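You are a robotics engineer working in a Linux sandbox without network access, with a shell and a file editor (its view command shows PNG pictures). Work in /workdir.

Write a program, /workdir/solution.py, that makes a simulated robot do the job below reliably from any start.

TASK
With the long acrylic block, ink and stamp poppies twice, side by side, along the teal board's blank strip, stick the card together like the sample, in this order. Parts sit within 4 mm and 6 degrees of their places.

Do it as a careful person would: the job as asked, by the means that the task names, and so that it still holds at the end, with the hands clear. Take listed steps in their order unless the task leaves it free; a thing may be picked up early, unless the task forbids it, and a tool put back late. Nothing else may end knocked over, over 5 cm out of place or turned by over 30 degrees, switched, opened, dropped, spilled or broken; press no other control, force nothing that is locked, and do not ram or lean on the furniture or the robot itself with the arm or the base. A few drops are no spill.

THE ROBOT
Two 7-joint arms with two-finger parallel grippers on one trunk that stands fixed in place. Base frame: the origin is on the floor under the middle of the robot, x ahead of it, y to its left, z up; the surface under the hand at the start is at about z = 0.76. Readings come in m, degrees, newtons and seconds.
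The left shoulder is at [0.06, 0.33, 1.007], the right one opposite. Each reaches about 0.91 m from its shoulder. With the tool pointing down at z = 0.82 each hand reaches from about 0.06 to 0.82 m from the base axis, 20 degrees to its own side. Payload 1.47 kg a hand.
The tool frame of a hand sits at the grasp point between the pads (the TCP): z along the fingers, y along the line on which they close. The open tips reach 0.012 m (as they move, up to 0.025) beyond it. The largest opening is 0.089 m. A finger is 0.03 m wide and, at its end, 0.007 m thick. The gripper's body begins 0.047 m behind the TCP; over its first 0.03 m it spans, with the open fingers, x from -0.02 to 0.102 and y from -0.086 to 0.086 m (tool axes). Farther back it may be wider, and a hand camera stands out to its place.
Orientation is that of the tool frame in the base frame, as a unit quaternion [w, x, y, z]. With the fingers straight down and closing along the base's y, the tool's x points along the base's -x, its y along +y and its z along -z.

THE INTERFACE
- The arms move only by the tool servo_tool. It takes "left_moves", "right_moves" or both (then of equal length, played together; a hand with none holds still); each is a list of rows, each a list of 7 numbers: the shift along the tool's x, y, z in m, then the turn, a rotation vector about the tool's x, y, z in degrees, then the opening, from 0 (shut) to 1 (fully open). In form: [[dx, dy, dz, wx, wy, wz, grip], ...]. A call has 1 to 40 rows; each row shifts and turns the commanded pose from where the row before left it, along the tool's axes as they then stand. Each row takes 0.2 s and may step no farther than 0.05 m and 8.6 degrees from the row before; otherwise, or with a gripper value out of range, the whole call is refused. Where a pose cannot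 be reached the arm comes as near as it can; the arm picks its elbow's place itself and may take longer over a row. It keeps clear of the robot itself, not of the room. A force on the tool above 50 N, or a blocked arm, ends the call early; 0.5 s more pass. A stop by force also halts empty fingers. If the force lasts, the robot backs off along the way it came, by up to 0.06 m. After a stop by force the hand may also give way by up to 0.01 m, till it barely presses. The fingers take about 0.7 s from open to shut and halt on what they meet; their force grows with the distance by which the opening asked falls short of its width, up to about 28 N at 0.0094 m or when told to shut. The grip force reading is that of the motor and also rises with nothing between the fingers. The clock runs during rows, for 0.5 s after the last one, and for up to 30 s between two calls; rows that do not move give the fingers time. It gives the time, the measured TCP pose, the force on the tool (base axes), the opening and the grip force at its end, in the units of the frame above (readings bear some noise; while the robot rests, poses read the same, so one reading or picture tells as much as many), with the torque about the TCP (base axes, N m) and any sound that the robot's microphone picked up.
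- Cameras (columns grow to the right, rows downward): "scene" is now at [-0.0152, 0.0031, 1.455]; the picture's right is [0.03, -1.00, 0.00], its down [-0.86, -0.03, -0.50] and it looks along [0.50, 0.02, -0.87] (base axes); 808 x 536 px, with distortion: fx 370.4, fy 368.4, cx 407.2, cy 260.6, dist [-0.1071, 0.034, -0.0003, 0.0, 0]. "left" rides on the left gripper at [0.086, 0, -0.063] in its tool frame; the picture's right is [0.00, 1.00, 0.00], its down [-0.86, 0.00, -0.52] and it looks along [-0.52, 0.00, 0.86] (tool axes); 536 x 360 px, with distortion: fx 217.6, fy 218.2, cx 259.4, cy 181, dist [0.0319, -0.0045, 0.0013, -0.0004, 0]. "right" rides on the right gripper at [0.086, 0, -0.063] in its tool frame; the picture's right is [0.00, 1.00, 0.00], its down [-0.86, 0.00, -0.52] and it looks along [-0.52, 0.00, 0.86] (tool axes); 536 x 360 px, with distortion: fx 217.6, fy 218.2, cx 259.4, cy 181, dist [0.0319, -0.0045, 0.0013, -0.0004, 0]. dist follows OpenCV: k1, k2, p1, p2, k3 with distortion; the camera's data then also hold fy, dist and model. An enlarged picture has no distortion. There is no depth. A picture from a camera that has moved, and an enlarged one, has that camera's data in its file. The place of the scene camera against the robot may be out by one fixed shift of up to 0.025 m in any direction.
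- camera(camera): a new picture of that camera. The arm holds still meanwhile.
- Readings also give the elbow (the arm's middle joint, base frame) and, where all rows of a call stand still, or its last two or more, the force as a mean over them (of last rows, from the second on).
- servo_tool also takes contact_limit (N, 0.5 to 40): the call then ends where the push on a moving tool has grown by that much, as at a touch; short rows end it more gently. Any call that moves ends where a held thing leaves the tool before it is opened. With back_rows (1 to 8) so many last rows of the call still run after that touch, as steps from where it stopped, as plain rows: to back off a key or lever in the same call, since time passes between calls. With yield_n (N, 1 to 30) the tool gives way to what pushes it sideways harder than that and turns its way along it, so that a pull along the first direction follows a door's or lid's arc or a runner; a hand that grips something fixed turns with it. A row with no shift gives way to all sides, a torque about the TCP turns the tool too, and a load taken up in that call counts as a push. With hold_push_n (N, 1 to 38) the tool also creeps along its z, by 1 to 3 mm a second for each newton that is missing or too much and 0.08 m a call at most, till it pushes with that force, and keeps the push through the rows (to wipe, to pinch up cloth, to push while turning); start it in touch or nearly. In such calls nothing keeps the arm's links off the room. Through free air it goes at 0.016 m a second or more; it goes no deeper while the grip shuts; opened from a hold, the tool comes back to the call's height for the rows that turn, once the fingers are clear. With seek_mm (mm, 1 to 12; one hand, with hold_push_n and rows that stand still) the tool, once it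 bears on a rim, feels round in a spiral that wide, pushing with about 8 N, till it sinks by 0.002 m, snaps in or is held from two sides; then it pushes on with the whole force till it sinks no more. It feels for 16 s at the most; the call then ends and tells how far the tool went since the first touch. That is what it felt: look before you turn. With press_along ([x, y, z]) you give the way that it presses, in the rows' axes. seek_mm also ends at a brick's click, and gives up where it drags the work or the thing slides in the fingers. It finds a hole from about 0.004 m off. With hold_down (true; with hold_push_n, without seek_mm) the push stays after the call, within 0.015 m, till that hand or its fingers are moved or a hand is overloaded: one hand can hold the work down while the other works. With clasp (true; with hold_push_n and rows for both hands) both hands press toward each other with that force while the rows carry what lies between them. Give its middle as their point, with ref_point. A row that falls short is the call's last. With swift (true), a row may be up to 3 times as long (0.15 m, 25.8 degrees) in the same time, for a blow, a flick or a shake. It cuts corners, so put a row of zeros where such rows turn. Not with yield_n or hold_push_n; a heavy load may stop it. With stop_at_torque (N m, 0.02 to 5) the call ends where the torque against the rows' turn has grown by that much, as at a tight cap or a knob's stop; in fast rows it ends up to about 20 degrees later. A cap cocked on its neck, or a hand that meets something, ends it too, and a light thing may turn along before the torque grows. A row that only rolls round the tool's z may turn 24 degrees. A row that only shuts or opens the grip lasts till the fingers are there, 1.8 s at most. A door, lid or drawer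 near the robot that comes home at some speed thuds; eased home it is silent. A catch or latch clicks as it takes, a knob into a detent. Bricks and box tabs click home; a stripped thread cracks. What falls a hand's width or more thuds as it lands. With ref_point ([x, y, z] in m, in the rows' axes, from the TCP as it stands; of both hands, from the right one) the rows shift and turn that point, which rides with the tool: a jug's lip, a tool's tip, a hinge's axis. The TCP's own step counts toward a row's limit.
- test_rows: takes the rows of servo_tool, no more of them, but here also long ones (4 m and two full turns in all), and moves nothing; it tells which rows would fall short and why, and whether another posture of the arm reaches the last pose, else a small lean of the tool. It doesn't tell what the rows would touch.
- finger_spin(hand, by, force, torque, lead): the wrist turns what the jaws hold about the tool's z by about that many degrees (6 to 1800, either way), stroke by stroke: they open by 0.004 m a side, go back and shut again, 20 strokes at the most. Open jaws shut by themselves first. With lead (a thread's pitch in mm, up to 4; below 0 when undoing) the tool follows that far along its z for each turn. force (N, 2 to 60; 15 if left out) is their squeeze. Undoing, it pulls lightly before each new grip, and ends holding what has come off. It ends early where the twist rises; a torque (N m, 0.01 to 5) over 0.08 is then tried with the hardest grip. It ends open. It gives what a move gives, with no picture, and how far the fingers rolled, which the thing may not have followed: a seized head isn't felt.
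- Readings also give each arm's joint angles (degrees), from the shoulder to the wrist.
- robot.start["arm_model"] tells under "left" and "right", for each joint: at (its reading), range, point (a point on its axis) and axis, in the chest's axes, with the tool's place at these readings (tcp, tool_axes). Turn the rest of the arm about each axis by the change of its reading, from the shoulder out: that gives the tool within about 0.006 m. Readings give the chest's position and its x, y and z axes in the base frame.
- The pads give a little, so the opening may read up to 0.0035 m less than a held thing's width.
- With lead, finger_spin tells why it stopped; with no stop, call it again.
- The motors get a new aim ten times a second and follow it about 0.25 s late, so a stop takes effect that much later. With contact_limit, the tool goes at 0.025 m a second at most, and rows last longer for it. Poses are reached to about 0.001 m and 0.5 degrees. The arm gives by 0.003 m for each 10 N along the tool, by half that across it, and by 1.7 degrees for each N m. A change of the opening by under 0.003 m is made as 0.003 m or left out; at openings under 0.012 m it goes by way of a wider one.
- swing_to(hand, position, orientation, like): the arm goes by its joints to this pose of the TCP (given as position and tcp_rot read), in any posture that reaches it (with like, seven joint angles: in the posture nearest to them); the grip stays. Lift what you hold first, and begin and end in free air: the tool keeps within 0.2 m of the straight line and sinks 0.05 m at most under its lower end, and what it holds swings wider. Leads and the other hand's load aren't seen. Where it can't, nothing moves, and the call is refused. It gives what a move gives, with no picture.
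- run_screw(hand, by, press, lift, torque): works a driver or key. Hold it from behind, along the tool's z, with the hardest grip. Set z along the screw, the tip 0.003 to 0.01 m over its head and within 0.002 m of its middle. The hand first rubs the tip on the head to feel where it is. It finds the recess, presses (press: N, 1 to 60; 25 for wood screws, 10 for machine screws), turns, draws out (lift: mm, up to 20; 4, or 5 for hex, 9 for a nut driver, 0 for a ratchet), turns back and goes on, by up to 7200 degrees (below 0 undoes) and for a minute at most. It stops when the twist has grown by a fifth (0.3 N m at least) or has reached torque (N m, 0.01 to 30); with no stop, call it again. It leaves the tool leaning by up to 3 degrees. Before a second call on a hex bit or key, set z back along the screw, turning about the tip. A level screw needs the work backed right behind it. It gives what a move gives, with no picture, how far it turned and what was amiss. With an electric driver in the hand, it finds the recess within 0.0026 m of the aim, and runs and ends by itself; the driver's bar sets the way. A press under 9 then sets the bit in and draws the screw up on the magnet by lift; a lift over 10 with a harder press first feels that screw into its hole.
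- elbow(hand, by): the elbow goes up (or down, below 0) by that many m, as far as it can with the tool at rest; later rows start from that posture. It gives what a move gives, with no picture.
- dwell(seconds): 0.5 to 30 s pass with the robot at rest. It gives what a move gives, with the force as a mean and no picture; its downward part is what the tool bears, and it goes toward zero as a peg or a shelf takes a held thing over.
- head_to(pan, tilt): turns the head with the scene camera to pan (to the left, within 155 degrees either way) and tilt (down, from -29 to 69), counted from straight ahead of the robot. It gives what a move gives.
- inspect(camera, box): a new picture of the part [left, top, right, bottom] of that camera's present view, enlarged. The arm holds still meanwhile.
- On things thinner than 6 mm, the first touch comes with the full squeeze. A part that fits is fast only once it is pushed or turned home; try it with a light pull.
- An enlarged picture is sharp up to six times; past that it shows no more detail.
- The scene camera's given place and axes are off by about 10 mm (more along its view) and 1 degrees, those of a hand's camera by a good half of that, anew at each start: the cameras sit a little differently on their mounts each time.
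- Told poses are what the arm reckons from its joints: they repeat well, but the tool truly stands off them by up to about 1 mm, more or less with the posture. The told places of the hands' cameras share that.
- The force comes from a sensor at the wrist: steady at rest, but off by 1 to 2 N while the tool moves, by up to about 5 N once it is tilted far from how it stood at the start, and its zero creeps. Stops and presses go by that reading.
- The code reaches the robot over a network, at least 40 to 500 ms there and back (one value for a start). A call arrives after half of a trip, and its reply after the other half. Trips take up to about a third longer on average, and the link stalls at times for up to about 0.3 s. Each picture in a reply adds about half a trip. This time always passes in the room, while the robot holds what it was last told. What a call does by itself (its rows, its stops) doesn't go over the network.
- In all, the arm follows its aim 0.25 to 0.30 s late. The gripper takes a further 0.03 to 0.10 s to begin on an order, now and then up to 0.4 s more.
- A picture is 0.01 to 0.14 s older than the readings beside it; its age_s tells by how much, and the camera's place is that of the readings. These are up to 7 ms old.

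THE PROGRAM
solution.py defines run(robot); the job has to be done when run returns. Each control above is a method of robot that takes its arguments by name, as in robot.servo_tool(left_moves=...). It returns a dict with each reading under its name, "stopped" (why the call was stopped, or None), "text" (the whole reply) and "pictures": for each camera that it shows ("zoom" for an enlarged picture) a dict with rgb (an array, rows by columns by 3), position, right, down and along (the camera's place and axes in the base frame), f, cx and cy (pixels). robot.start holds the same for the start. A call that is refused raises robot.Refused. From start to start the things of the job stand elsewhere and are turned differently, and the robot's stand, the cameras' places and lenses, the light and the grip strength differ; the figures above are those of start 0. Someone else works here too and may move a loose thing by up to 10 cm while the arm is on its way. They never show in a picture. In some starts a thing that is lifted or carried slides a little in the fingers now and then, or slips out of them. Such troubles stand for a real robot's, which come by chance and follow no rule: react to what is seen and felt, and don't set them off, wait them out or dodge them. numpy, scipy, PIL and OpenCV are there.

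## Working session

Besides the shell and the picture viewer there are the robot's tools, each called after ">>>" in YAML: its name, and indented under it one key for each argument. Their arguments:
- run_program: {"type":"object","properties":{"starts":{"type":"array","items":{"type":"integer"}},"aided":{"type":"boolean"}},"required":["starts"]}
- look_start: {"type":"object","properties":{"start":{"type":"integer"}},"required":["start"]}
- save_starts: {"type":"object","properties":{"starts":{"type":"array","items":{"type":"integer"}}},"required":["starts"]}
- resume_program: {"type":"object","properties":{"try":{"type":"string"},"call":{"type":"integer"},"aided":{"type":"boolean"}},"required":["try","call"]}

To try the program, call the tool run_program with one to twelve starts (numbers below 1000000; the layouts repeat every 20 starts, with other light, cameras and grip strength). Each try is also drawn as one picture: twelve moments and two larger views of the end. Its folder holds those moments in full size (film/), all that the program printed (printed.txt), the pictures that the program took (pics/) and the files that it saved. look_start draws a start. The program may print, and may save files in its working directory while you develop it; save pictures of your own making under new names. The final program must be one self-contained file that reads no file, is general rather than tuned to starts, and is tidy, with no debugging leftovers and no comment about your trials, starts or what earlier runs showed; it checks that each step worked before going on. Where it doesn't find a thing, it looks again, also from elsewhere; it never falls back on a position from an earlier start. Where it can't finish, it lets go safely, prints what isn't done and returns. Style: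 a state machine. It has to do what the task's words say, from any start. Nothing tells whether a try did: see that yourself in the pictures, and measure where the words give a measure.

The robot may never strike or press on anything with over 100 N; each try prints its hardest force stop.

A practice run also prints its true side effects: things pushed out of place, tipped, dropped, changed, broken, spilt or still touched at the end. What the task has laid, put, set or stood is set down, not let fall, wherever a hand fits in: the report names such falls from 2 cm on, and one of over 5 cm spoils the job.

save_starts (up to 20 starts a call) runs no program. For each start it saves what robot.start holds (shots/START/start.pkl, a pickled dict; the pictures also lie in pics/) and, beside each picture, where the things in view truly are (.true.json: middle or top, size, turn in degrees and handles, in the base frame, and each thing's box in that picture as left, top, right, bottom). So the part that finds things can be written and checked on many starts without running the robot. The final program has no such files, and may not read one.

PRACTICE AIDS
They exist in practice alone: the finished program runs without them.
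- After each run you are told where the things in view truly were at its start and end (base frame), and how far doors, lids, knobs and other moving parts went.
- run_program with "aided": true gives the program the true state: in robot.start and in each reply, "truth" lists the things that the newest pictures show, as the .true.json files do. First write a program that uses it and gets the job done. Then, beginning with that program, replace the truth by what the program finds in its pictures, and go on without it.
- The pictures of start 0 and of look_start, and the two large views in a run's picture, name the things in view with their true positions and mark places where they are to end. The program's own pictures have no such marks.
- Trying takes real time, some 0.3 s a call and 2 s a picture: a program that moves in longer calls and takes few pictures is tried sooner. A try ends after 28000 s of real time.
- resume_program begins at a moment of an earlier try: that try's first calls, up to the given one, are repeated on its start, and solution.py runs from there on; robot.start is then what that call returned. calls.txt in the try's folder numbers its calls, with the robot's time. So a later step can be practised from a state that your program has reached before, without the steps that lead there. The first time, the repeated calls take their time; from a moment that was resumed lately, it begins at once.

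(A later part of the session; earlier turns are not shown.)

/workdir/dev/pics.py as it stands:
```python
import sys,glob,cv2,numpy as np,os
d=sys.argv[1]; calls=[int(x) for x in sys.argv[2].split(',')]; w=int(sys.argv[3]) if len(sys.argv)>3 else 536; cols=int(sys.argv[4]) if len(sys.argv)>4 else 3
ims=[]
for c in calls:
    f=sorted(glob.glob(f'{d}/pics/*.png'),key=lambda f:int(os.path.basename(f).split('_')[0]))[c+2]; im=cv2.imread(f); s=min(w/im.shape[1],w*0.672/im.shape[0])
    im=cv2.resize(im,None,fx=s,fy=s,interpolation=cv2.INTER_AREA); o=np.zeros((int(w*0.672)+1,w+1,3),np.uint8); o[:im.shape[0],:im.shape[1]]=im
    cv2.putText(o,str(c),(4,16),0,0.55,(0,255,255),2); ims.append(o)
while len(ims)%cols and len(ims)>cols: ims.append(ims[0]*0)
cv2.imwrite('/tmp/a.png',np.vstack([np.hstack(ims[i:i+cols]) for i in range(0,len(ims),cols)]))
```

>>> run_program:
  starts: [70,71,72,73,74,75,76,77,78,79]

```text
start 70: the program ran to its end; ended at 674 s after 564 calls; force stops 0; side effects: none; picture: runs/096_start70/film.png
truly, at the start (base frame, m): long acrylic block middle [0.539, -0.444, 0.772], turned 21.0 degrees; blank strip middle [0.337, -0.212, 0.78], turned -90.0 degrees; red dotted border middle [0.415, -0.212, 0.78], turned -90.0 degrees; red dotted border middle [0.457, -0.212, 0.78], turned -90.0 degrees; green banner middle [0.453, 0.12, 0.78], turned -90.0 degrees; red paper poppy middle [0.393, 0.158, 0.78], turned -90.0 degrees; orange paper poppy middle [0.393, 0.086, 0.78], turned -90.0 degrees; black poppy centre middle [0.329, 0.158, 0.781], turned -90.0 degrees; black poppy centre middle [0.329, 0.086, 0.781], turned -90.0 degrees; sample card easel middle [0.454, -0.04, 0.831], turned -90.0 degrees; teal layout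 board middle [0.385, -0.04, 0.769], turned -90.0 degrees; cream card base middle [0.345, -0.04, 0.772], turned -90.0 degrees; black ink pad middle [0.403, -0.387, 0.769], turned -2.0 degrees; poppy field cling stamp middle [0.54, -0.444, 0.762], turned -159.0 degrees; grid paper middle [0.686, -0.002, 0.763], its own corners [[0.547, 0.214, 0.763], [0.546, -0.218, 0.763], [0.825, -0.219, 0.763], [0.826, 0.213, 0.763]], 100% lying open; white card strip middle [0.702, -0.005, 0.765], its own corners [[0.675, 0.066, 0.766], [0.672, -0.074, 0.765], [0.729, -0.075, 0.765], [0.732, 0.064, 0.766]], 100% lying open
truly, at the end (base frame, m): long acrylic block middle [0.54, -0.443, 0.772], turned 21.0 degrees; blank strip middle [0.36, -0.041, 0.774], turned -90.0 degrees; red dotted border middle [0.323, -0.04, 0.774], turned -90.0 degrees; red dotted border middle [0.394, -0.04, 0.774], turned -90.0 degrees; green banner middle [0.305, -0.006, 0.774], turned -90.0 degrees; red paper poppy middle [0.304, -0.061, 0.774], turned -89.0 degrees; orange paper poppy middle [0.304, -0.092, 0.774], turned -90.0 degrees; black poppy centre middle [0.304, -0.062, 0.777], turned -90.0 degrees; black poppy centre middle [0.304, -0.093, 0.777], turned -91.0 degrees; stamp cleaner spray trigger middle [0.548, -0.72, 0.94], turned to -0.0 degrees (shut 0.0, open 20.0); black ink pad middle [0.403, -0.386, 0.769], turned -2.0 degrees; poppy field cling stamp middle [0.54, -0.443, 0.762], turned -159.0 degrees; stamp cleaner spray middle [0.575, -0.735, 0.872], turned -30.0 degrees; stamp scrub pad middle [0.595, -0.6, 0.767], turned -93.0 degrees; plate of the stamping platform middle [0.626, 0.52, 0.775], turned to -0.2 degrees (shut 0.0, open 108.0); butterfly cling stamp middle [0.63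, 0.52, 0.77], turned 90.0 degrees
truly, parts that move: stamp cleaner spray trigger turns from 0 (shut) to 20 (open) degrees: -0 at the start, -0 to -0 on the way, -0 at the end; plate of the stamping platform turns from 0 (shut) to 108 (open) degrees: -0.2 at the start, -0.2 to -0.2 on the way, -0.2 at the end; poppy stamp case lid turns from 0 (shut) to 184 (open) degrees: -0 at the start, -0 to -0 on the way, -0 at the end
The card is stamped and stuck together.

start 71: the program ran to its end; ended at 671 s after 573 calls; force stops 0; side effects: none; picture: runs/096_start71/film.png
truly, at the start (base frame, m): long acrylic block middle [0.545, -0.175, 0.772], turned 84.0 degrees; blank strip middle [0.287, -0.012, 0.78], turned -90.0 degrees; red dotted border middle [0.365, -0.012, 0.78], turned -90.0 degrees; red dotted border middle [0.407, -0.012, 0.78], turned -90.0 degrees; green banner middle [0.403, 0.32, 0.78], turned -90.0 degrees; red paper poppy middle [0.343, 0.358, 0.78], turned -90.0 degrees; orange paper poppy middle [0.343, 0.286, 0.78], turned -90.0 degrees; black poppy centre middle [0.279, 0.358, 0.781], turned -90.0 degrees; black poppy centre middle [0.279, 0.286, 0.781], turned -90.0 degrees; sample card easel middle [0.404, 0.16, 0.831], turned -90.0 degrees; teal layout board middle [0.335, 0.16, 0.769], turned -90.0 degrees; cream card base middle [0.295, 0.16, 0.772], turned -90.0 degrees; black ink pad middle [0.343, -0.232, 0.769], turned -1.0 degrees; grid paper middle [0.63, 0.203, 0.763], its own corners [[0.492, 0.419, 0.763], [0.489, -0.012, 0.763], [0.769, -0.014, 0.763], [0.771, 0.418, 0.763]], 100% lying open; dragonfly cling stamp middle [0.641, 0.353, 0.767], turned -79.0 degrees; poppy field cling stamp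 middle [0.545, -0.174, 0.762], turned -96.0 degrees
truly, at the end (base frame, m): long acrylic block middle [0.545, -0.174, 0.772], turned 84.0 degrees; blank strip middle [0.307, 0.161, 0.774], turned -90.0 degrees; red dotted border middle [0.273, 0.16, 0.774], turned -90.0 degrees; red dotted border middle [0.343, 0.161, 0.774], turned -90.0 degrees; green banner middle [0.255, 0.192, 0.774], turned -90.0 degrees; red paper poppy middle [0.253, 0.138, 0.774], turned -90.0 degrees; orange paper poppy middle [0.253, 0.109, 0.774], turned -91.0 degrees; black poppy centre middle [0.254, 0.138, 0.777], turned -90.0 degrees; black poppy centre middle [0.255, 0.109, 0.777], turned -91.0 degrees; stamp cleaner spray trigger middle [0.498, -0.52, 0.94], turned to -0.0 degrees (shut 0.0, open 20.0); stamp cleaner spray middle [0.525, -0.535, 0.872], turned -30.0 degrees; stamp scrub pad middle [0.545, -0.4, 0.767], turned -93.0 degrees; black ink pad middle [0.341, -0.231, 0.769], turned 0.0 degrees; sample card easel middle [0.403, 0.16, 0.831], turned -90.0 degrees; plate of the stamping platform middle [0.576, 0.72, 0.775], turned to -0.2 degrees (shut 0.0, open 108.0); butterfly cling stamp middle [0.58, 0.72, 0.77], turned 90.0 degrees
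truly, parts that move: plate of the stamping platform turns from 0 (shut) to 108 (open) degrees: -0.2 at the start, -0.2 to -0.2 on the way, -0.2 at the end; stamp cleaner spray trigger turns from 0 (shut) to 20 (open) degrees: -0 at the start, -0 to -0 on the way, -0 at the end
The card is stamped and stuck together.

start 72: the program ran to its end; ended at 287 s after 211 calls; force stops 1, the hardest at 54 N; side effects: none; picture: runs/096_start72/film.png
truly, at the start (base frame, m): long acrylic block middle [0.533, -0.257, 0.772], turned 44.0 degrees; blank strip middle [0.287, -0.112, 0.78], turned -90.0 degrees; red dotted border middle [0.365, -0.112, 0.78], turned -90.0 degrees; red dotted border middle [0.407, -0.112, 0.78], turned -90.0 degrees; green banner middle [0.403, 0.22, 0.78], turned -90.0 degrees; red paper poppy middle [0.343, 0.258, 0.78], turned -90.0 degrees; orange paper poppy middle [0.343, 0.186, 0.78], turned -90.0 degrees; black poppy centre middle [0.279, 0.258, 0.781], turned -90.0 degrees; black poppy centre middle [0.279, 0.186, 0.781], turned -90.0 degrees; sample card easel middle [0.404, 0.06, 0.831], turned -90.0 degrees; teal layout board middle [0.335, 0.06, 0.769], turned -90.0 degrees; cream card base middle [0.295, 0.06, 0.772], turned -90.0 degrees; black ink pad middle [0.332, -0.272, 0.769], turned -8.0 degrees; grid paper middle [0.634, 0.104, 0.763], its own corners [[0.495, 0.321, 0.763], [0.494, -0.111, 0.763], [0.773, -0.112, 0.763], [0.774, 0.32, 0.763]], 100% lying open; poppy field cling stamp middle [0.533, -0.257, 0.762], turned -136.0 degrees; folded white card base middle [0.653, 0.129, 0.764], its own corners [[0.602, 0.199, 0.765], [0.601, 0.059, 0.765], [0.601, 0.059, 0.764], [0.602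, 0.199, 0.764]], 52% lying open
truly, at the end (base frame, m): long acrylic block middle [0.278, -0.267, 0.789], turned -100.0 degrees; blank strip middle [0.286, -0.11, 0.78], turned -90.0 degrees; red dotted border middle [0.364, -0.11, 0.78], turned -90.0 degrees; red dotted border middle [0.406, -0.11, 0.78], turned -90.0 degrees; green banner middle [0.403, 0.222, 0.78], turned -90.0 degrees; red paper poppy middle [0.343, 0.26, 0.78], turned -90.0 degrees; orange paper poppy middle [0.343, 0.188, 0.78], turned -90.0 degrees; black poppy centre middle [0.279, 0.26, 0.781], turned -90.0 degrees; black poppy centre middle [0.279, 0.188, 0.781], turned -90.0 degrees; stamp cleaner spray trigger middle [0.498, -0.62, 0.94], turned to -0.0 degrees (shut 0.0, open 20.0); stamp cleaner spray middle [0.525, -0.635, 0.872], turned -30.0 degrees; stamp scrub pad middle [0.545, -0.5, 0.767], turned -93.0 degrees; poppy field cling stamp middle [0.269, -0.265, 0.791], turned 80.0 degrees; plate of the stamping platform middle [0.576, 0.62, 0.775], turned to -0.2 degrees (shut 0.0, open 108.0); butterfly cling stamp middle [0.58, 0.62, 0.77], turned 90.0 degrees; black ink pad middle [0.232, -0.259, 0.769], turned -10.0 degrees
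truly, parts that move: plate of the stamping platform turns from 0 (shut) to 108 (open) degrees: -0.2 at the start, -0.2 to -0.2 on the way, -0.2 at the end; stamp cleaner spray trigger turns from 0 (shut) to 20 (open) degrees: -0 at the start, -0 to -0 on the way, -0 at the end
ink: stopped in row 3 (right hand): the held thing left the tool; the commanded pose is now the measured one
pick: stopped in row 2 (right hand): the held thing left the tool; the commanded pose is now the measured one
pick: stopped in row 2 (right hand): the held thing left the tool; the commanded pose is now the measured one
ink: stopped in row 1 (right hand): the force on the tool passed its limit at 54 N (the readings are from after the stop); the commanded pose is now the measured one
ink: the right arm fell short
ink: the right arm fell short
find: the acrylic block is nowhere in sight
recover: the acrylic block is nowhere in sight
find: the right arm fell short
Not done: print 1 is missing; print 2 is missing; the block may not be back in its place; the strip is not stuck on; the lower border is not stuck on; the upper border is not stuck on; the orange poppy is not stuck on; the red poppy is not stuck on; the banner is not stuck on; the orange poppy's centre is not stuck on; the red poppy's centre is not stuck on.

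start 73: the program ran to its end; ended at 928 s after 629 calls; force stops 1, the hardest at 50 N; side effects: none; picture: runs/096_start73/film.png
truly, at the start (base frame, m): long acrylic block middle [0.617, -0.414, 0.772], turned 9.0 degrees; blank strip middle [0.337, -0.212, 0.78], turned -90.0 degrees; red dotted border middle [0.415, -0.212, 0.78], turned -90.0 degrees; red dotted border middle [0.457, -0.212, 0.78], turned -90.0 degrees; green banner middle [0.453, 0.12, 0.78], turned -90.0 degrees; red paper poppy middle [0.393, 0.158, 0.78], turned -90.0 degrees; orange paper poppy middle [0.393, 0.086, 0.78], turned -90.0 degrees; black poppy centre middle [0.329, 0.158, 0.781], turned -90.0 degrees; black poppy centre middle [0.329, 0.086, 0.781], turned -90.0 degrees; black ink pad middle [0.4, -0.427, 0.769], turned 1.0 degrees; sample card easel middle [0.454, -0.04, 0.831], turned -90.0 degrees; teal layout board middle [0.385, -0.04, 0.769], turned -90.0 degrees; cream card base middle [0.345, -0.04, 0.772], turned -90.0 degrees; poppy field cling stamp middle [0.618, -0.414, 0.762], turned -171.0 degrees
truly, at the end (base frame, m): long acrylic block middle [0.617, -0.415, 0.772], turned 9.0 degrees; blank strip middle [0.359, -0.04, 0.774], turned -91.0 degrees; red dotted border middle [0.324, -0.04, 0.774], turned -91.0 degrees; red dotted border middle [0.396, -0.041, 0.774], turned -91.0 degrees; green banner middle [0.306, -0.008, 0.774], turned -91.0 degrees; red paper poppy middle [0.306, -0.062, 0.774], turned -93.0 degrees; orange paper poppy middle [0.304, -0.092, 0.774], turned -92.0 degrees; black poppy centre middle [0.306, -0.061, 0.777], turned -91.0 degrees; black poppy centre middle [0.304, -0.092, 0.777],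 turned -91.0 degrees; black ink pad middle [0.4, -0.429, 0.769], turned 1.0 degrees; stamp cleaner spray trigger middle [0.548, -0.72, 0.94], turned to -0.0 degrees (shut 0.0, open 20.0); stamp cleaner spray middle [0.575, -0.735, 0.872], turned -30.0 degrees; stamp scrub pad middle [0.595, -0.6, 0.767], turned -93.0 degrees; plate of the stamping platform middle [0.626, 0.52, 0.775], turned to -0.2 degrees (shut 0.0, open 108.0); butterfly cling stamp middle [0.63, 0.52, 0.77], turned 90.0 degrees; poppy field cling stamp middle [0.618, -0.415, 0.762], turned -171.0 degrees
truly, parts that move: plate of the stamping platform turns from 0 (shut) to 108 (open) degrees: -0.2 at the start, -0.2 to -0.2 on the way, -0.2 at the end; stamp cleaner spray trigger turns from 0 (shut) to 20 (open) degrees: -0 at the start, -0 to -0 on the way, -0 at the end; poppy stamp case lid turns from 0 (shut) to 184 (open) degrees: -0 at the start, -0 to -0 on the way, -0 at the end
lay: stopped in row 7 (right hand): the held thing left the tool; the commanded pose is now the measured one
recover: stopped in row 1 (right hand): the held thing left the tool; the commanded pose is now the measured one
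press: the fingertips met nothing at the upper border
The card is stamped and stuck together.

start 74: the program ran to its end; ended at 888 s after 583 calls; force stops 0; side effects: none; picture: runs/096_start74/film.png
truly, at the start (base frame, m): long acrylic block middle [0.617, -0.267, 0.772], turned 63.0 degrees; blank strip middle [0.337, -0.062, 0.78], turned -90.0 degrees; red dotted border middle [0.415, -0.062, 0.78], turned -90.0 degrees; red dotted border middle [0.457, -0.062, 0.78], turned -90.0 degrees; green banner middle [0.453, 0.27, 0.78], turned -90.0 degrees; red paper poppy middle [0.393, 0.308, 0.78], turned -90.0 degrees; orange paper poppy middle [0.393, 0.236, 0.78], turned -90.0 degrees; black poppy centre middle [0.329, 0.308, 0.781], turned -90.0 degrees; black poppy centre middle [0.329, 0.236, 0.781], turned -90.0 degrees; sample card easel middle [0.454, 0.11, 0.831], turned -90.0 degrees; cream card base middle [0.345, 0.11, 0.772], turned -90.0 degrees; black ink pad middle [0.384, -0.232, 0.769], turned -1.0 degrees; teal layout board middle [0.385, 0.11, 0.769], turned -90.0 degrees; poppy field cling stamp middle [0.617, -0.267, 0.762], turned -117.0 degrees; grid paper middle [0.686, 0.148, 0.763], its own corners [[0.547, 0.364, 0.763], [0.546, -0.068, 0.763], [0.825, -0.069, 0.763], [0.826, 0.363, 0.763]], 100% lying open; dragonfly cling stamp middle [0.696, 0.298, 0.767], turned -79.0 degrees
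truly, at the end (base frame, m): long acrylic block middle [0.617, -0.267, 0.772], turned 63.0 degrees; blank strip middle [0.355, 0.11, 0.774], turned -90.0 degrees; red dotted border middle [0.32, 0.11, 0.774], turned -90.0 degrees; red dotted border middle [0.39, 0.109, 0.774], turned -90.0 degrees; green banner middle [0.302, 0.143, 0.774], turned -90.0 degrees; red paper poppy middle [0.3, 0.089, 0.774], turned -91.0 degrees; orange paper poppy middle [0.3, 0.058, 0.774], turned -92.0 degrees; black poppy centre middle [0.299, 0.089, 0.777], turned -84.0 degrees; black poppy centre middle [0.301, 0.058, 0.777], turned -90.0 degrees; stamp cleaner spray trigger middle [0.548, -0.57, 0.94], turned to -0.0 degrees (shut 0.0, open 20.0); stamp cleaner spray middle [0.575, -0.585, 0.872], turned -30.0 degrees; stamp scrub pad middle [0.595, -0.45, 0.767], turned -93.0 degrees; black ink pad middle [0.384, -0.23, 0.769], turned -1.0 degrees; plate of the stamping platform middle [0.626, 0.67, 0.775], turned to -0.2 degrees (shut 0.0, open 108.0)
truly, parts that move: plate of the stamping platform turns from 0 (shut) to 108 (open) degrees: -0.2 at the start, -0.2 to -0.2 on the way, -0.2 at the end; stamp cleaner spray trigger turns from 0 (shut) to 20 (open) degrees: -0 at the start, -0 to -0 on the way, -0 at the end; poppy stamp case lid turns from 0 (shut) to 184 (open) degrees: -0 at the start, -0 to -0 on the way, -0 at the end
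lay: stopped in row 2 (left hand): the held thing left the tool; the commanded pose is now the measured one
The card is stamped and stuck together.

start 75: the program ran to its end; ended at 680 s after 545 calls; force stops 0; side effects: none; picture: runs/096_start75/film.png
truly, at the start (base frame, m): long acrylic block middle [0.537, -0.312, 0.772], turned -156.0 degrees; blank strip middle [0.287, -0.112, 0.78], turned -90.0 degrees; red dotted border middle [0.365, -0.112, 0.78], turned -90.0 degrees; red dotted border middle [0.407, -0.112, 0.78], turned -90.0 degrees; green banner middle [0.403, 0.22, 0.78], turned -90.0 degrees; red paper poppy middle [0.343, 0.258, 0.78], turned -90.0 degrees; orange paper poppy middle [0.343, 0.186, 0.78], turned -90.0 degrees; black poppy centre middle [0.279, 0.258, 0.781], turned -90.0 degrees; black poppy centre middle [0.279, 0.186, 0.781], turned -90.0 degrees; black ink pad middle [0.361, -0.273, 0.769], turned -9.0 degrees; poppy field cling stamp middle [0.537, -0.311, 0.762], turned 24.0 degrees; sample card easel middle [0.404, 0.06, 0.831], turned -90.0 degrees; cream card base middle [0.295, 0.06, 0.772], turned -90.0 degrees; teal layout board middle [0.335, 0.06, 0.769], turned -90.0 degrees; stamp scrub pad middle [0.545, -0.5, 0.767], turned -93.0 degrees; black ink pad lid middle [0.735, -0.31, 0.766], turned -91.0 degrees
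truly, at the end (base frame, m): long acrylic block middle [0.537, -0.312, 0.772], turned -156.0 degrees; blank strip middle [0.307, 0.059, 0.774], turned -91.0 degrees; red dotted border middle [0.271, 0.06, 0.774], turned -92.0 degrees; red dotted border middle [0.343, 0.06, 0.774], turned -91.0 degrees; green banner middle [0.252, 0.092, 0.774], turned -90.0 degrees; red paper poppy middle [0.251, 0.039, 0.774], turned -90.0 degrees; orange paper poppy middle [0.25, 0.008, 0.774], turned -93.0 degrees; black poppy centre middle [0.252, 0.038, 0.777], turned -90.0 degrees; black poppy centre middle [0.251, 0.007, 0.777], turned -90.0 degrees; stamp cleaner spray trigger middle [0.498, -0.62, 0.94], turned to -0.0 degrees (shut 0.0, open 20.0); stamp cleaner spray middle [0.525, -0.635, 0.872], turned -30.0 degrees; stamp scrub pad middle [0.545, -0.5, 0.767], turned -93.0 degrees; black ink pad middle [0.358, -0.276, 0.769], turned -9.0 degrees; plate of the stamping platform middle [0.576, 0.62, 0.775], turned to -0.2 degrees (shut 0.0, open 108.0); butterfly cling stamp middle [0.58, 0.62, 0.77], turned 90.0 degrees; stamping platform middle [0.588, 0.62, 0.77], turned -90.0 degrees
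truly, parts that move: plate of the stamping platform turns from 0 (shut) to 108 (open) degrees: -0.2 at the start, -0.2 to -0.2 on the way, -0.2 at the end; stamp cleaner spray trigger turns from 0 (shut) to 20 (open) degrees: -0 at the start, -0 to -0 on the way, -0 at the end; poppy stamp case lid turns from 0 (shut) to 184 (open) degrees: -0 at the start, -0 to -0 on the way, -0 at the end
The card is stamped and stuck together.

start 76: the program ran to its end; ended at 893 s after 588 calls; force stops 0; side effects: none; picture: runs/096_start76/film.png
truly, at the start (base frame, m): long acrylic block middle [0.607, -0.317, 0.772], turned -178.0 degrees; blank strip middle [0.387, -0.112, 0.78], turned -90.0 degrees; red dotted border middle [0.465, -0.112, 0.78], turned -90.0 degrees; red dotted border middle [0.507, -0.112, 0.78], turned -90.0 degrees; green banner middle [0.503, 0.22, 0.78], turned -90.0 degrees; red paper poppy middle [0.443, 0.258, 0.78], turned -90.0 degrees; orange paper poppy middle [0.443, 0.186, 0.78], turned -90.0 degrees; black poppy centre middle [0.379, 0.258, 0.781], turned -90.0 degrees; black poppy centre middle [0.379, 0.186, 0.781], turned -90.0 degrees; sample card easel middle [0.504, 0.06, 0.831], turned -90.0 degrees; black ink pad middle [0.457, -0.34, 0.769], turned 1.0 degrees; cream card base middle [0.395, 0.06, 0.772], turned -90.0 degrees; teal layout board middle [0.435, 0.06, 0.769], turned -90.0 degrees; poppy field cling stamp middle [0.607, -0.317, 0.762], turned 2.0 degrees; dragonfly cling stamp middle [0.746, 0.248, 0.767], turned -79.0 degrees; grid paper middle [0.736, 0.098, 0.763], its own corners [[0.597, 0.314, 0.763], [0.596, -0.118, 0.763], [0.875, -0.119, 0.763], [0.876, 0.313, 0.763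]], 100% lying open
truly, at the end (base frame, m): long acrylic block middle [0.607, -0.317, 0.772], turned -178.0 degrees; blank strip middle [0.406, 0.059, 0.774], turned -91.0 degrees; red dotted border middle [0.37, 0.06, 0.774], turned -92.0 degrees; red dotted border middle [0.442, 0.06, 0.774], turned -91.0 degrees; green banner middle [0.352, 0.092, 0.774], turned -91.0 degrees; red paper poppy middle [0.351, 0.039, 0.774], turned -91.0 degrees; orange paper poppy middle [0.351, 0.008, 0.774], turned -91.0 degrees; black poppy centre middle [0.351, 0.039, 0.777], turned -90.0 degrees; black poppy centre middle [0.352, 0.008, 0.777], turned -89.0 degrees; stamp cleaner spray trigger middle [0.598, -0.62, 0.94], turned to -0.0 degrees (shut 0.0, open 20.0); black ink pad middle [0.457, -0.339, 0.769], turned 1.0 degrees; stamp cleaner spray middle [0.625, -0.635, 0.872], turned -30.0 degrees; stamp scrub pad middle [0.645, -0.5, 0.767], turned -93.0 degrees; poppy field cling stamp middle [0.607, -0.317, 0.762], turned 2.0 degrees
truly, parts that move: stamp cleaner spray trigger turns from 0 (shut) to 20 (open) degrees: -0 at the start, -0 to -0 on the way, -0 at the end; poppy stamp case lid turns from 0 (shut) to 184 (open) degrees: -0 at the start, -0 to -0 on the way, -0 at the end
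The card is stamped and stuck together.

start 77: the program ran to its end; ended at 680 s after 555 calls; force stops 0; side effects: none; picture: runs/096_start77/film.png
truly, at the start (base frame, m): long acrylic block middle [0.658, -0.31, 0.772], turned 156.0 degrees; blank strip middle [0.387, -0.162, 0.78], turned -90.0 degrees; red dotted border middle [0.465, -0.162, 0.78], turned -90.0 degrees; red dotted border middle [0.507, -0.162, 0.78], turned -90.0 degrees; green banner middle [0.503, 0.17, 0.78], turned -90.0 degrees; red paper poppy middle [0.443, 0.208, 0.78], turned -90.0 degrees; orange paper poppy middle [0.443, 0.136, 0.78], turned -90.0 degrees; black poppy centre middle [0.379, 0.208, 0.781], turned -90.0 degrees; black poppy centre middle [0.379, 0.136, 0.781], turned -90.0 degrees; black ink pad middle [0.474, -0.349, 0.769], turned -5.0 degrees; sample card easel middle [0.504, 0.01, 0.831], turned -90.0 degrees; cream card base middle [0.395, 0.01, 0.772], turned -90.0 degrees; teal layout board middle [0.435, 0.01, 0.769], turned -90.0 degrees; poppy field cling stamp middle [0.658, -0.31, 0.762], turned -24.0 degrees
truly, at the end (base frame, m): long acrylic block middle [0.659, -0.311, 0.772], turned 157.0 degrees; blank strip middle [0.408, 0.01, 0.774], turned -90.0 degrees; red dotted border middle [0.372, 0.009, 0.774], turned -89.0 degrees; red dotted border middle [0.444, 0.008, 0.774], turned -89.0 degrees; green banner middle [0.354, 0.042, 0.774], turned -90.0 degrees; red paper poppy middle [0.354, -0.011, 0.774], turned -91.0 degrees; orange paper poppy middle [0.354, -0.042, 0.774], turned -92.0 degrees; black poppy centre middle [0.354, -0.012, 0.777], turned -90.0 degrees; black poppy centre middle [0.355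, -0.043, 0.777], turned -90.0 degrees; stamp cleaner spray trigger middle [0.598, -0.67, 0.94], turned to -0.0 degrees (shut 0.0, open 20.0); black ink pad middle [0.47, -0.348, 0.769], turned -5.0 degrees; stamp cleaner spray middle [0.625, -0.685, 0.872], turned -30.0 degrees; stamp scrub pad middle [0.645, -0.55, 0.767], turned -93.0 degrees
truly, parts that move: stamp cleaner spray trigger turns from 0 (shut) to 20 (open) degrees: -0 at the start, -0 to -0 on the way, -0 at the end; poppy stamp case lid turns from 0 (shut) to 184 (open) degrees: -0 at the start, -0 to -0 on the way, -0 at the end
The card is stamped and stuck together.

start 78: the program ran to its end; ended at 751 s after 587 calls; force stops 0; side effects: none; picture: runs/096_start78/film.png
truly, at the start (base frame, m): long acrylic block middle [0.704, -0.342, 0.772], turned 159.0 degrees; blank strip middle [0.437, -0.162, 0.78], turned -90.0 degrees; red dotted border middle [0.515, -0.162, 0.78], turned -90.0 degrees; red dotted border middle [0.557, -0.162, 0.78], turned -90.0 degrees; green banner middle [0.553, 0.17, 0.78], turned -90.0 degrees; red paper poppy middle [0.493, 0.208, 0.78], turned -90.0 degrees; orange paper poppy middle [0.493, 0.136, 0.78], turned -90.0 degrees; black poppy centre middle [0.429, 0.208, 0.781], turned -90.0 degrees; black poppy centre middle [0.429, 0.136, 0.781], turned -90.0 degrees; cream card base middle [0.445, 0.01, 0.772], turned -90.0 degrees; sample card easel middle [0.554, 0.01, 0.831], turned -90.0 degrees; teal layout board middle [0.485, 0.01, 0.769], turned -90.0 degrees; black ink pad middle [0.493, -0.322, 0.769], turned -5.0 degrees
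truly, at the end (base frame, m): long acrylic block middle [0.703, -0.341, 0.772], turned 158.0 degrees; blank strip middle [0.456, 0.01, 0.774], turned -90.0 degrees; red dotted border middle [0.421, 0.01, 0.774], turned -91.0 degrees; red dotted border middle [0.491, 0.01, 0.774], turned -91.0 degrees; green banner middle [0.403, 0.042, 0.774], turned -90.0 degrees; red paper poppy middle [0.4, -0.012, 0.774], turned -91.0 degrees; orange paper poppy middle [0.401, -0.043, 0.774], turned -91.0 degrees; black poppy centre middle [0.402, -0.012, 0.777], turned -90.0 degrees; black poppy centre middle [0.402, -0.042, 0.777], turned -90.0 degrees; stamp cleaner spray trigger middle [0.648, -0.67, 0.94], turned to -0.0 degrees (shut 0.0, open 20.0); black ink pad middle [0.491, -0.321, 0.769], turned -5.0 degrees; stamp cleaner spray middle [0.675, -0.685, 0.872], turned -30.0 degrees
truly, parts that move: stamp cleaner spray trigger turns from 0 (shut) to 20 (open) degrees: -0 at the start, -0 to -0 on the way, -0 at the end; poppy stamp case lid turns from 0 (shut) to 184 (open) degrees: -0 at the start, -0 to -0 on the way, -0 at the end
pick: stopped in row 2 (right hand): the held thing left the tool; the commanded pose is now the measured one
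The card is stamped and stuck together.

start 79: the program ran to its end; ended at 718 s after 564 calls; force stops 0; side effects: none; picture: runs/096_start79/film.png
truly, at the start (base frame, m): long acrylic block middle [0.579, -0.339, 0.772], turned -146.0 degrees; blank strip middle [0.337, -0.162, 0.78], turned -90.0 degrees; red dotted border middle [0.415, -0.162, 0.78], turned -90.0 degrees; red dotted border middle [0.457, -0.162, 0.78], turned -90.0 degrees; green banner middle [0.453, 0.17, 0.78], turned -90.0 degrees; red paper poppy middle [0.393, 0.208, 0.78], turned -90.0 degrees; orange paper poppy middle [0.393, 0.136, 0.78], turned -90.0 degrees; black poppy centre middle [0.329, 0.208, 0.781], turned -90.0 degrees; black poppy centre middle [0.329, 0.136, 0.781], turned -90.0 degrees; black ink pad middle [0.392, -0.327, 0.769], turned -5.0 degrees; sample card easel middle [0.454, 0.01, 0.831], turned -90.0 degrees; poppy field cling stamp middle [0.578, -0.339, 0.762], turned 34.0 degrees; cream card base middle [0.345, 0.01, 0.772], turned -90.0 degrees; teal layout board middle [0.385, 0.01, 0.769], turned -90.0 degrees; stamp scrub pad middle [0.595, -0.55, 0.767], turned -93.0 degrees; black ink pad lid middle [0.768, -0.34, 0.766], turned -87.0 degrees
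truly, at the end (base frame, m): long acrylic block middle [0.579, -0.339, 0.772], turned -146.0 degrees; blank strip middle [0.357, 0.01, 0.774], turned -90.0 degrees; red dotted border middle [0.323, 0.01, 0.774], turned -89.0 degrees; red dotted border middle [0.393, 0.01, 0.774], turned -89.0 degrees; green banner middle [0.303, 0.042, 0.774], turned -90.0 degrees; red paper poppy middle [0.304, -0.011, 0.774], turned -91.0 degrees; orange paper poppy middle [0.303, -0.042, 0.774], turned -93.0 degrees; black poppy centre middle [0.305, -0.012, 0.777], turned -90.0 degrees; black poppy centre middle [0.303, -0.043, 0.777], turned -90.0 degrees; stamp cleaner spray trigger middle [0.548, -0.67, 0.94], turned to -0.0 degrees (shut 0.0, open 20.0); black ink pad middle [0.392, -0.327, 0.769], turned -6.0 degrees; stamp cleaner spray middle [0.575, -0.685, 0.872], turned -30.0 degrees; stamp scrub pad middle [0.595, -0.55, 0.767], turned -93.0 degrees; plate of the stamping platform middle [0.626, 0.57, 0.775], turned to -0.2 degrees (shut 0.0, open 108.0); poppy field cling stamp middle [0.578, -0.339, 0.762], turned 34.0 degrees; butterfly cling stamp middle [0.63, 0.57, 0.77], turned 90.0 degrees
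truly, parts that move: plate of the stamping platform turns from 0 (shut) to 108 (open) degrees: -0.2 at the start, -0.2 to -0.2 on the way, -0.2 at the end; stamp cleaner spray trigger turns from 0 (shut) to 20 (open) degrees: -0 at the start, -0 to -0 on the way, -0 at the end; poppy stamp case lid turns from 0 (shut) to 184 (open) degrees: -0 at the start, -0 to -0 on the way, -0 at the end
The card is stamped and stuck together.
```

View /workdir/runs/096_start72/film.png

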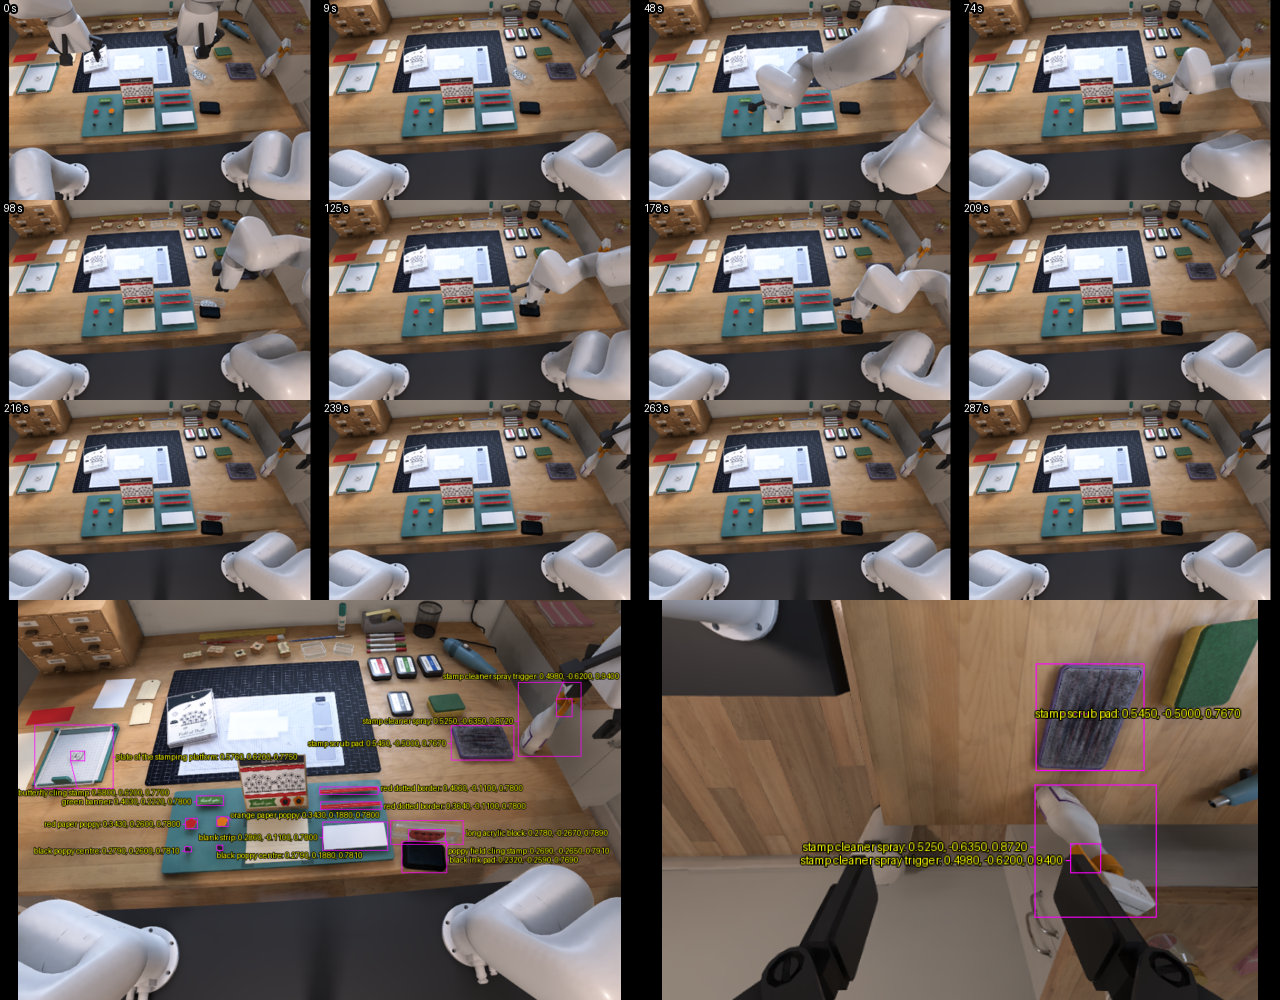

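```bash
cd /workdir && sed -n 45,215p runs/096_start72/calls.txt | cut -c1-100 | awk '{printf "%s | ", $0} END{print ""}' | fold -w 4000; ls runs/096_start72/pics/*.png | wc -l; ls runs/096_start72/pics | grep png | tr '\n' ' '
```

```text
45 68.2 s servo_tool | 46 68.3 s camera | 47 69.7 s servo_tool | 48 73.8 s servo_tool | 49 74.0 s camera | 50 75.8 s servo_tool | 51 78.3 s servo_tool | 52 78.5 s camera | 53 79.9 s servo_tool | 54 80.8 s servo_tool | 55 81.7 s servo_tool | 56 83.7 s servo_tool | 57 85.6 s servo_tool | 58 85.8 s camera | 59 87.7 s servo_tool | 60 92.4 s servo_tool | 61 92.6 s camera | 62 93.8 s servo_tool | 63 94.0 s camera | 64 95.9 s servo_tool | 65 96.9 s servo_tool | 66 98.4 s servo_tool | 67 103.9 s servo_tool | 68 105.4 s servo_tool | 69 105.6 s camera | 70 108.6 s servo_tool | 71 108.8 s camera | 72 112.2 s servo_tool | 73 112.4 s camera | 74 113.6 s servo_tool | 75 114.9 s servo_tool | 76 115.1 s camera | 77 118.4 s servo_tool | 78 118.6 s camera | 79 119.8 s servo_tool | 80 120.9 s servo_tool | 81 121.8 s servo_tool | 82 123.3 s servo_tool | 83 125.2 s servo_tool | 84 125.3 s camera | 85 127.2 s servo_tool | 86 128.7 s servo_tool | 87 129.8 s servo_tool | 88 130.0 s camera | 89 133.0 s servo_tool | 90 133.2 s camera | 91 136.6 s servo_tool | 92 136.8 s camera | 93 138.0 s servo_tool | 94 139.3 s servo_tool | 95 139.5 s camera | 96 142.9 s servo_tool | 97 143.1 s camera | 98 144.2 s servo_tool | 99 145.4 s servo_tool | 100 146.3 s servo_tool | 101 147.8 s servo_tool | 102 149.7 s servo_tool | 103 149.8 s camera | 104 151.9 s servo_tool | 105 153.2 s servo_tool | 106 153.4 s camera | 107 155.3 s servo_tool | 108 155.4 s camera | 109 157.2 s servo_tool | 110 158.3 s servo_tool | 111 159.2 s servo_tool | 112 160.5 s servo_tool | 113 160.7 s camera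 | 114 161.9 s servo_tool | 115 162.1 s camera | 116 163.8 s servo_tool | 117 164.0 s camera | 118 166.0 s servo_tool | 119 166.9 s servo_tool | 120 167.8 s servo_tool | 121 169.1 s servo_tool | 122 170.0 s servo_tool | 123 170.9 s servo_tool | 124 171.1 s camera | 125 172.6 s servo_tool | 126 172.7 s camera | 127 174.4 s servo_tool | 128 174.6 s camera | 129 176.3 s servo_tool | 130 177.2 s servo_tool | 131 178.1 s servo_tool | 132 179.1 s servo_tool | 133 179.2 s camera | 134 182.5 s servo_tool | 135 183.4 s servo_tool | 136 183.6 s camera | 137 185.4 s servo_tool | 138 186.6 s servo_tool | 139 187.6 s servo_tool | 140 189.1 s servo_tool | 141 190.0 s servo_tool | 142 191.1 s servo_tool | 143 191.3 s camera | 144 193.1 s servo_tool | 145 194.4 s servo_tool | 146 194.6 s camera | 147 197.6 s servo_tool | 148 197.7 s camera | 149 201.1 s servo_tool | 150 201.3 s camera | 151 204.5 s servo_tool | 152 207.0 s swing_to | 153 207.2 s camera | 154 207.4 s inspect | 155 208.9 s camera | 156 209.2 s inspect | 157 210.7 s camera | 158 211.0 s inspect | 159 212.4 s camera | 160 212.7 s inspect | 161 214.2 s camera | 162 214.4 s inspect | 163 215.9 s camera | 164 216.2 s inspect | 165 220.3 s servo_tool | 166 220.5 s camera | 167 224.3 s servo_tool | 168 224.4 s camera | 169 228.6 s servo_tool | 170 228.7 s camera | 171 232.7 s servo_tool | 172 235.0 s swing_to | 173 235.2 s camera | 174 235.5 s inspect | 175 236.9 s camera | 176 237.2 s inspect | 177 238.7 s camera | 178 238.9 s inspect | 179 240.5 s camera | 180 240.8 s inspect | 181 242.2 s camera | 182 242.5 s inspect | 183 244.0 s camera | 184 244.3 s inspect | 185 248.5 s servo_tool | 186 248.7 s camera | 187 251.7 s servo_tool | 188 251.8 s camera | 189 255.4 s servo_tool | 190 255.6 s camera | 191 258.8 s servo_tool | 192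 261.0 s swing_to | 193 261.2 s camera | 194 261.5 s inspect | 195 263.0 s camera | 196 263.3 s inspect | 197 264.8 s camera | 198 265.1 s inspect | 199 270.4 s servo_tool | 200 270.6 s camera | 201 271.8 s servo_tool | 202 273.3 s servo_tool | 203 273.5 s camera | 204 276.8 s servo_tool | 205 276.9 s camera | 206 279.5 s servo_tool | 207 281.0 s servo_tool | 208 281.2 s camera | 209 283.6 s servo_tool | 210 284.5 s servo_tool | 211 287.3 s swing_to | 
89
000_left.png 000_right.png 000_scene.png 006_scene.png 007_scene.png 008_zoom.png 009_scene.png 010_zoom.png 012_left.png 020_left.png 023_left.png 027_left.png 031_left.png 037_right.png 045_right.png 048_right.png 052_right.png 056_right.png 060_right.png 063_right.png 071_right.png 075_right.png 077_right.png 085_right.png 087_right.png 090_right.png 093_right.png 096_right.png 103_right.png 107_right.png 110_right.png 112_right.png 115_right.png 118_right.png 124_right.png 128_right.png 130_right.png 136_right.png 138_right.png 140_right.png 148_right.png 150_right.png 152_right.png 158_right.png 161_right.png 169_right.png 172_right.png 175_right.png 177_right.png 180_scene.png 181_zoom.png 182_scene.png 183_zoom.png 184_scene.png 185_zoom.png 186_scene.png 187_zoom.png 188_scene.png 189_zoom.png 190_scene.png 191_zoom.png 193_right.png 195_right.png 198_right.png 201_scene.png 202_zoom.png 203_scene.png 204_zoom.png 205_scene.png 206_zoom.png 207_scene.png 208_zoom.png 209_scene.png 210_zoom.png 211_scene.png 212_zoom.png 214_right.png 216_right.png 218_right.png 222_scene.png 223_zoom.png 224_scene.png 225_zoom.png 226_scene.png 227_zoom.png 229_right.png 232_right.png 234_right.png 238_right.png 
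```

```bash
cd /workdir && python3 dev/pics.py runs/096_start72 17,18,19,20,21,22,23,24,25,26,27,28 440 4
```

```text
(no output)
```

View /tmp/a.png

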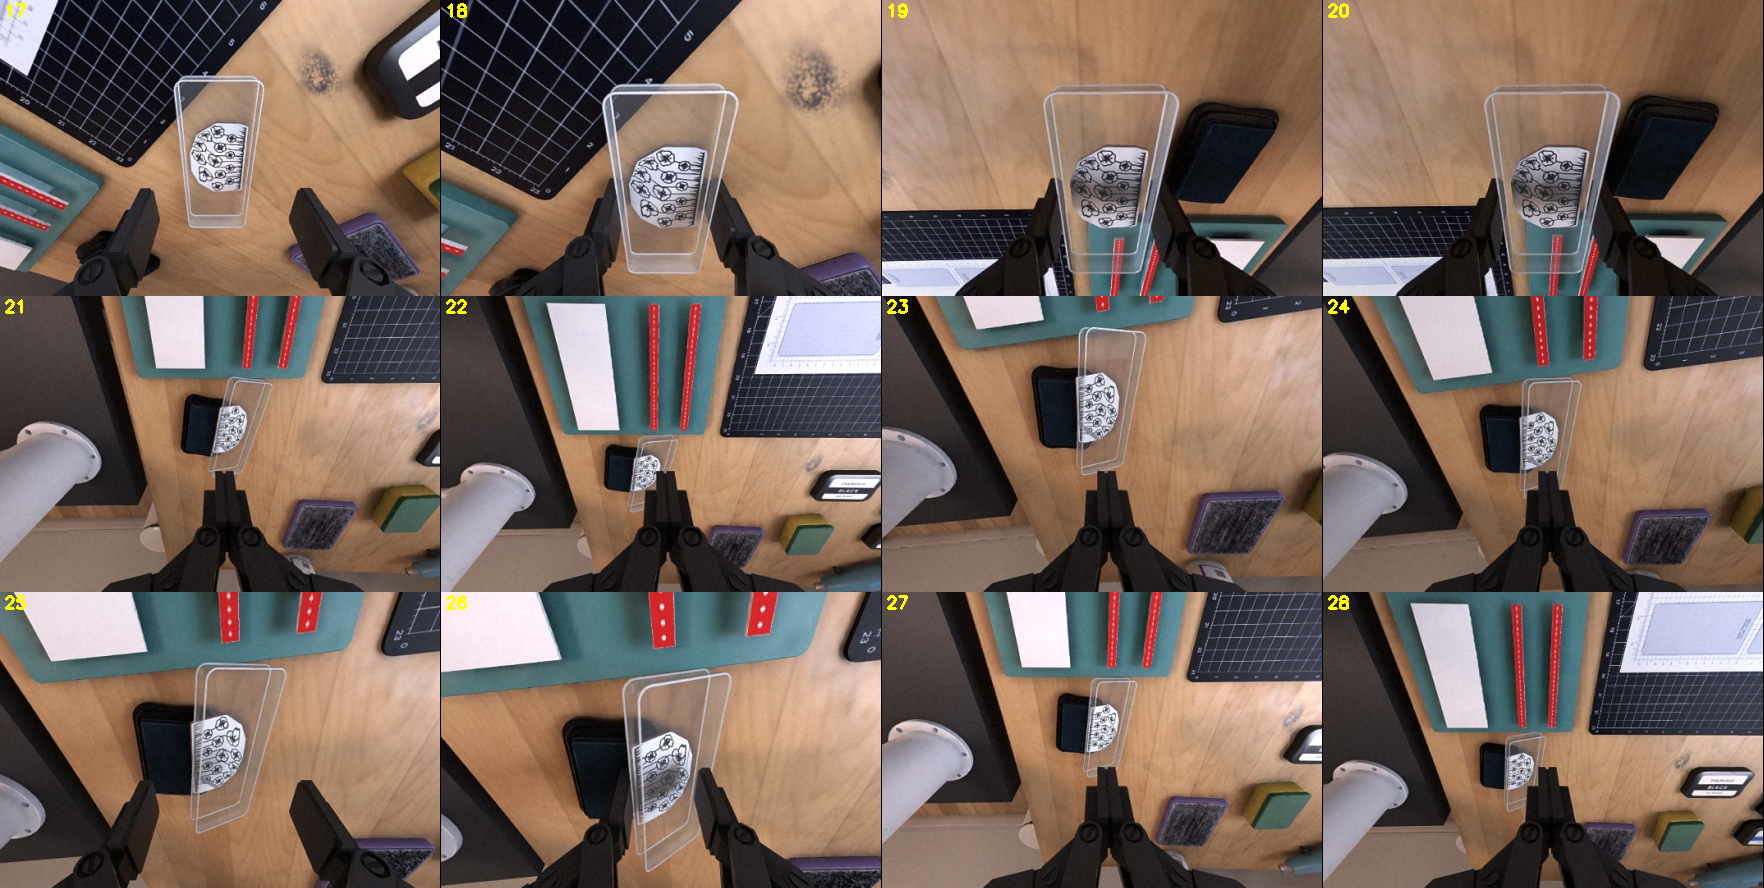

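```bash
cd /workdir && python3 dev/pics.py runs/096_start72 31,32,33,34,35,36,37,38,40,42,43,44 440 4
```

```text
(no output)
```

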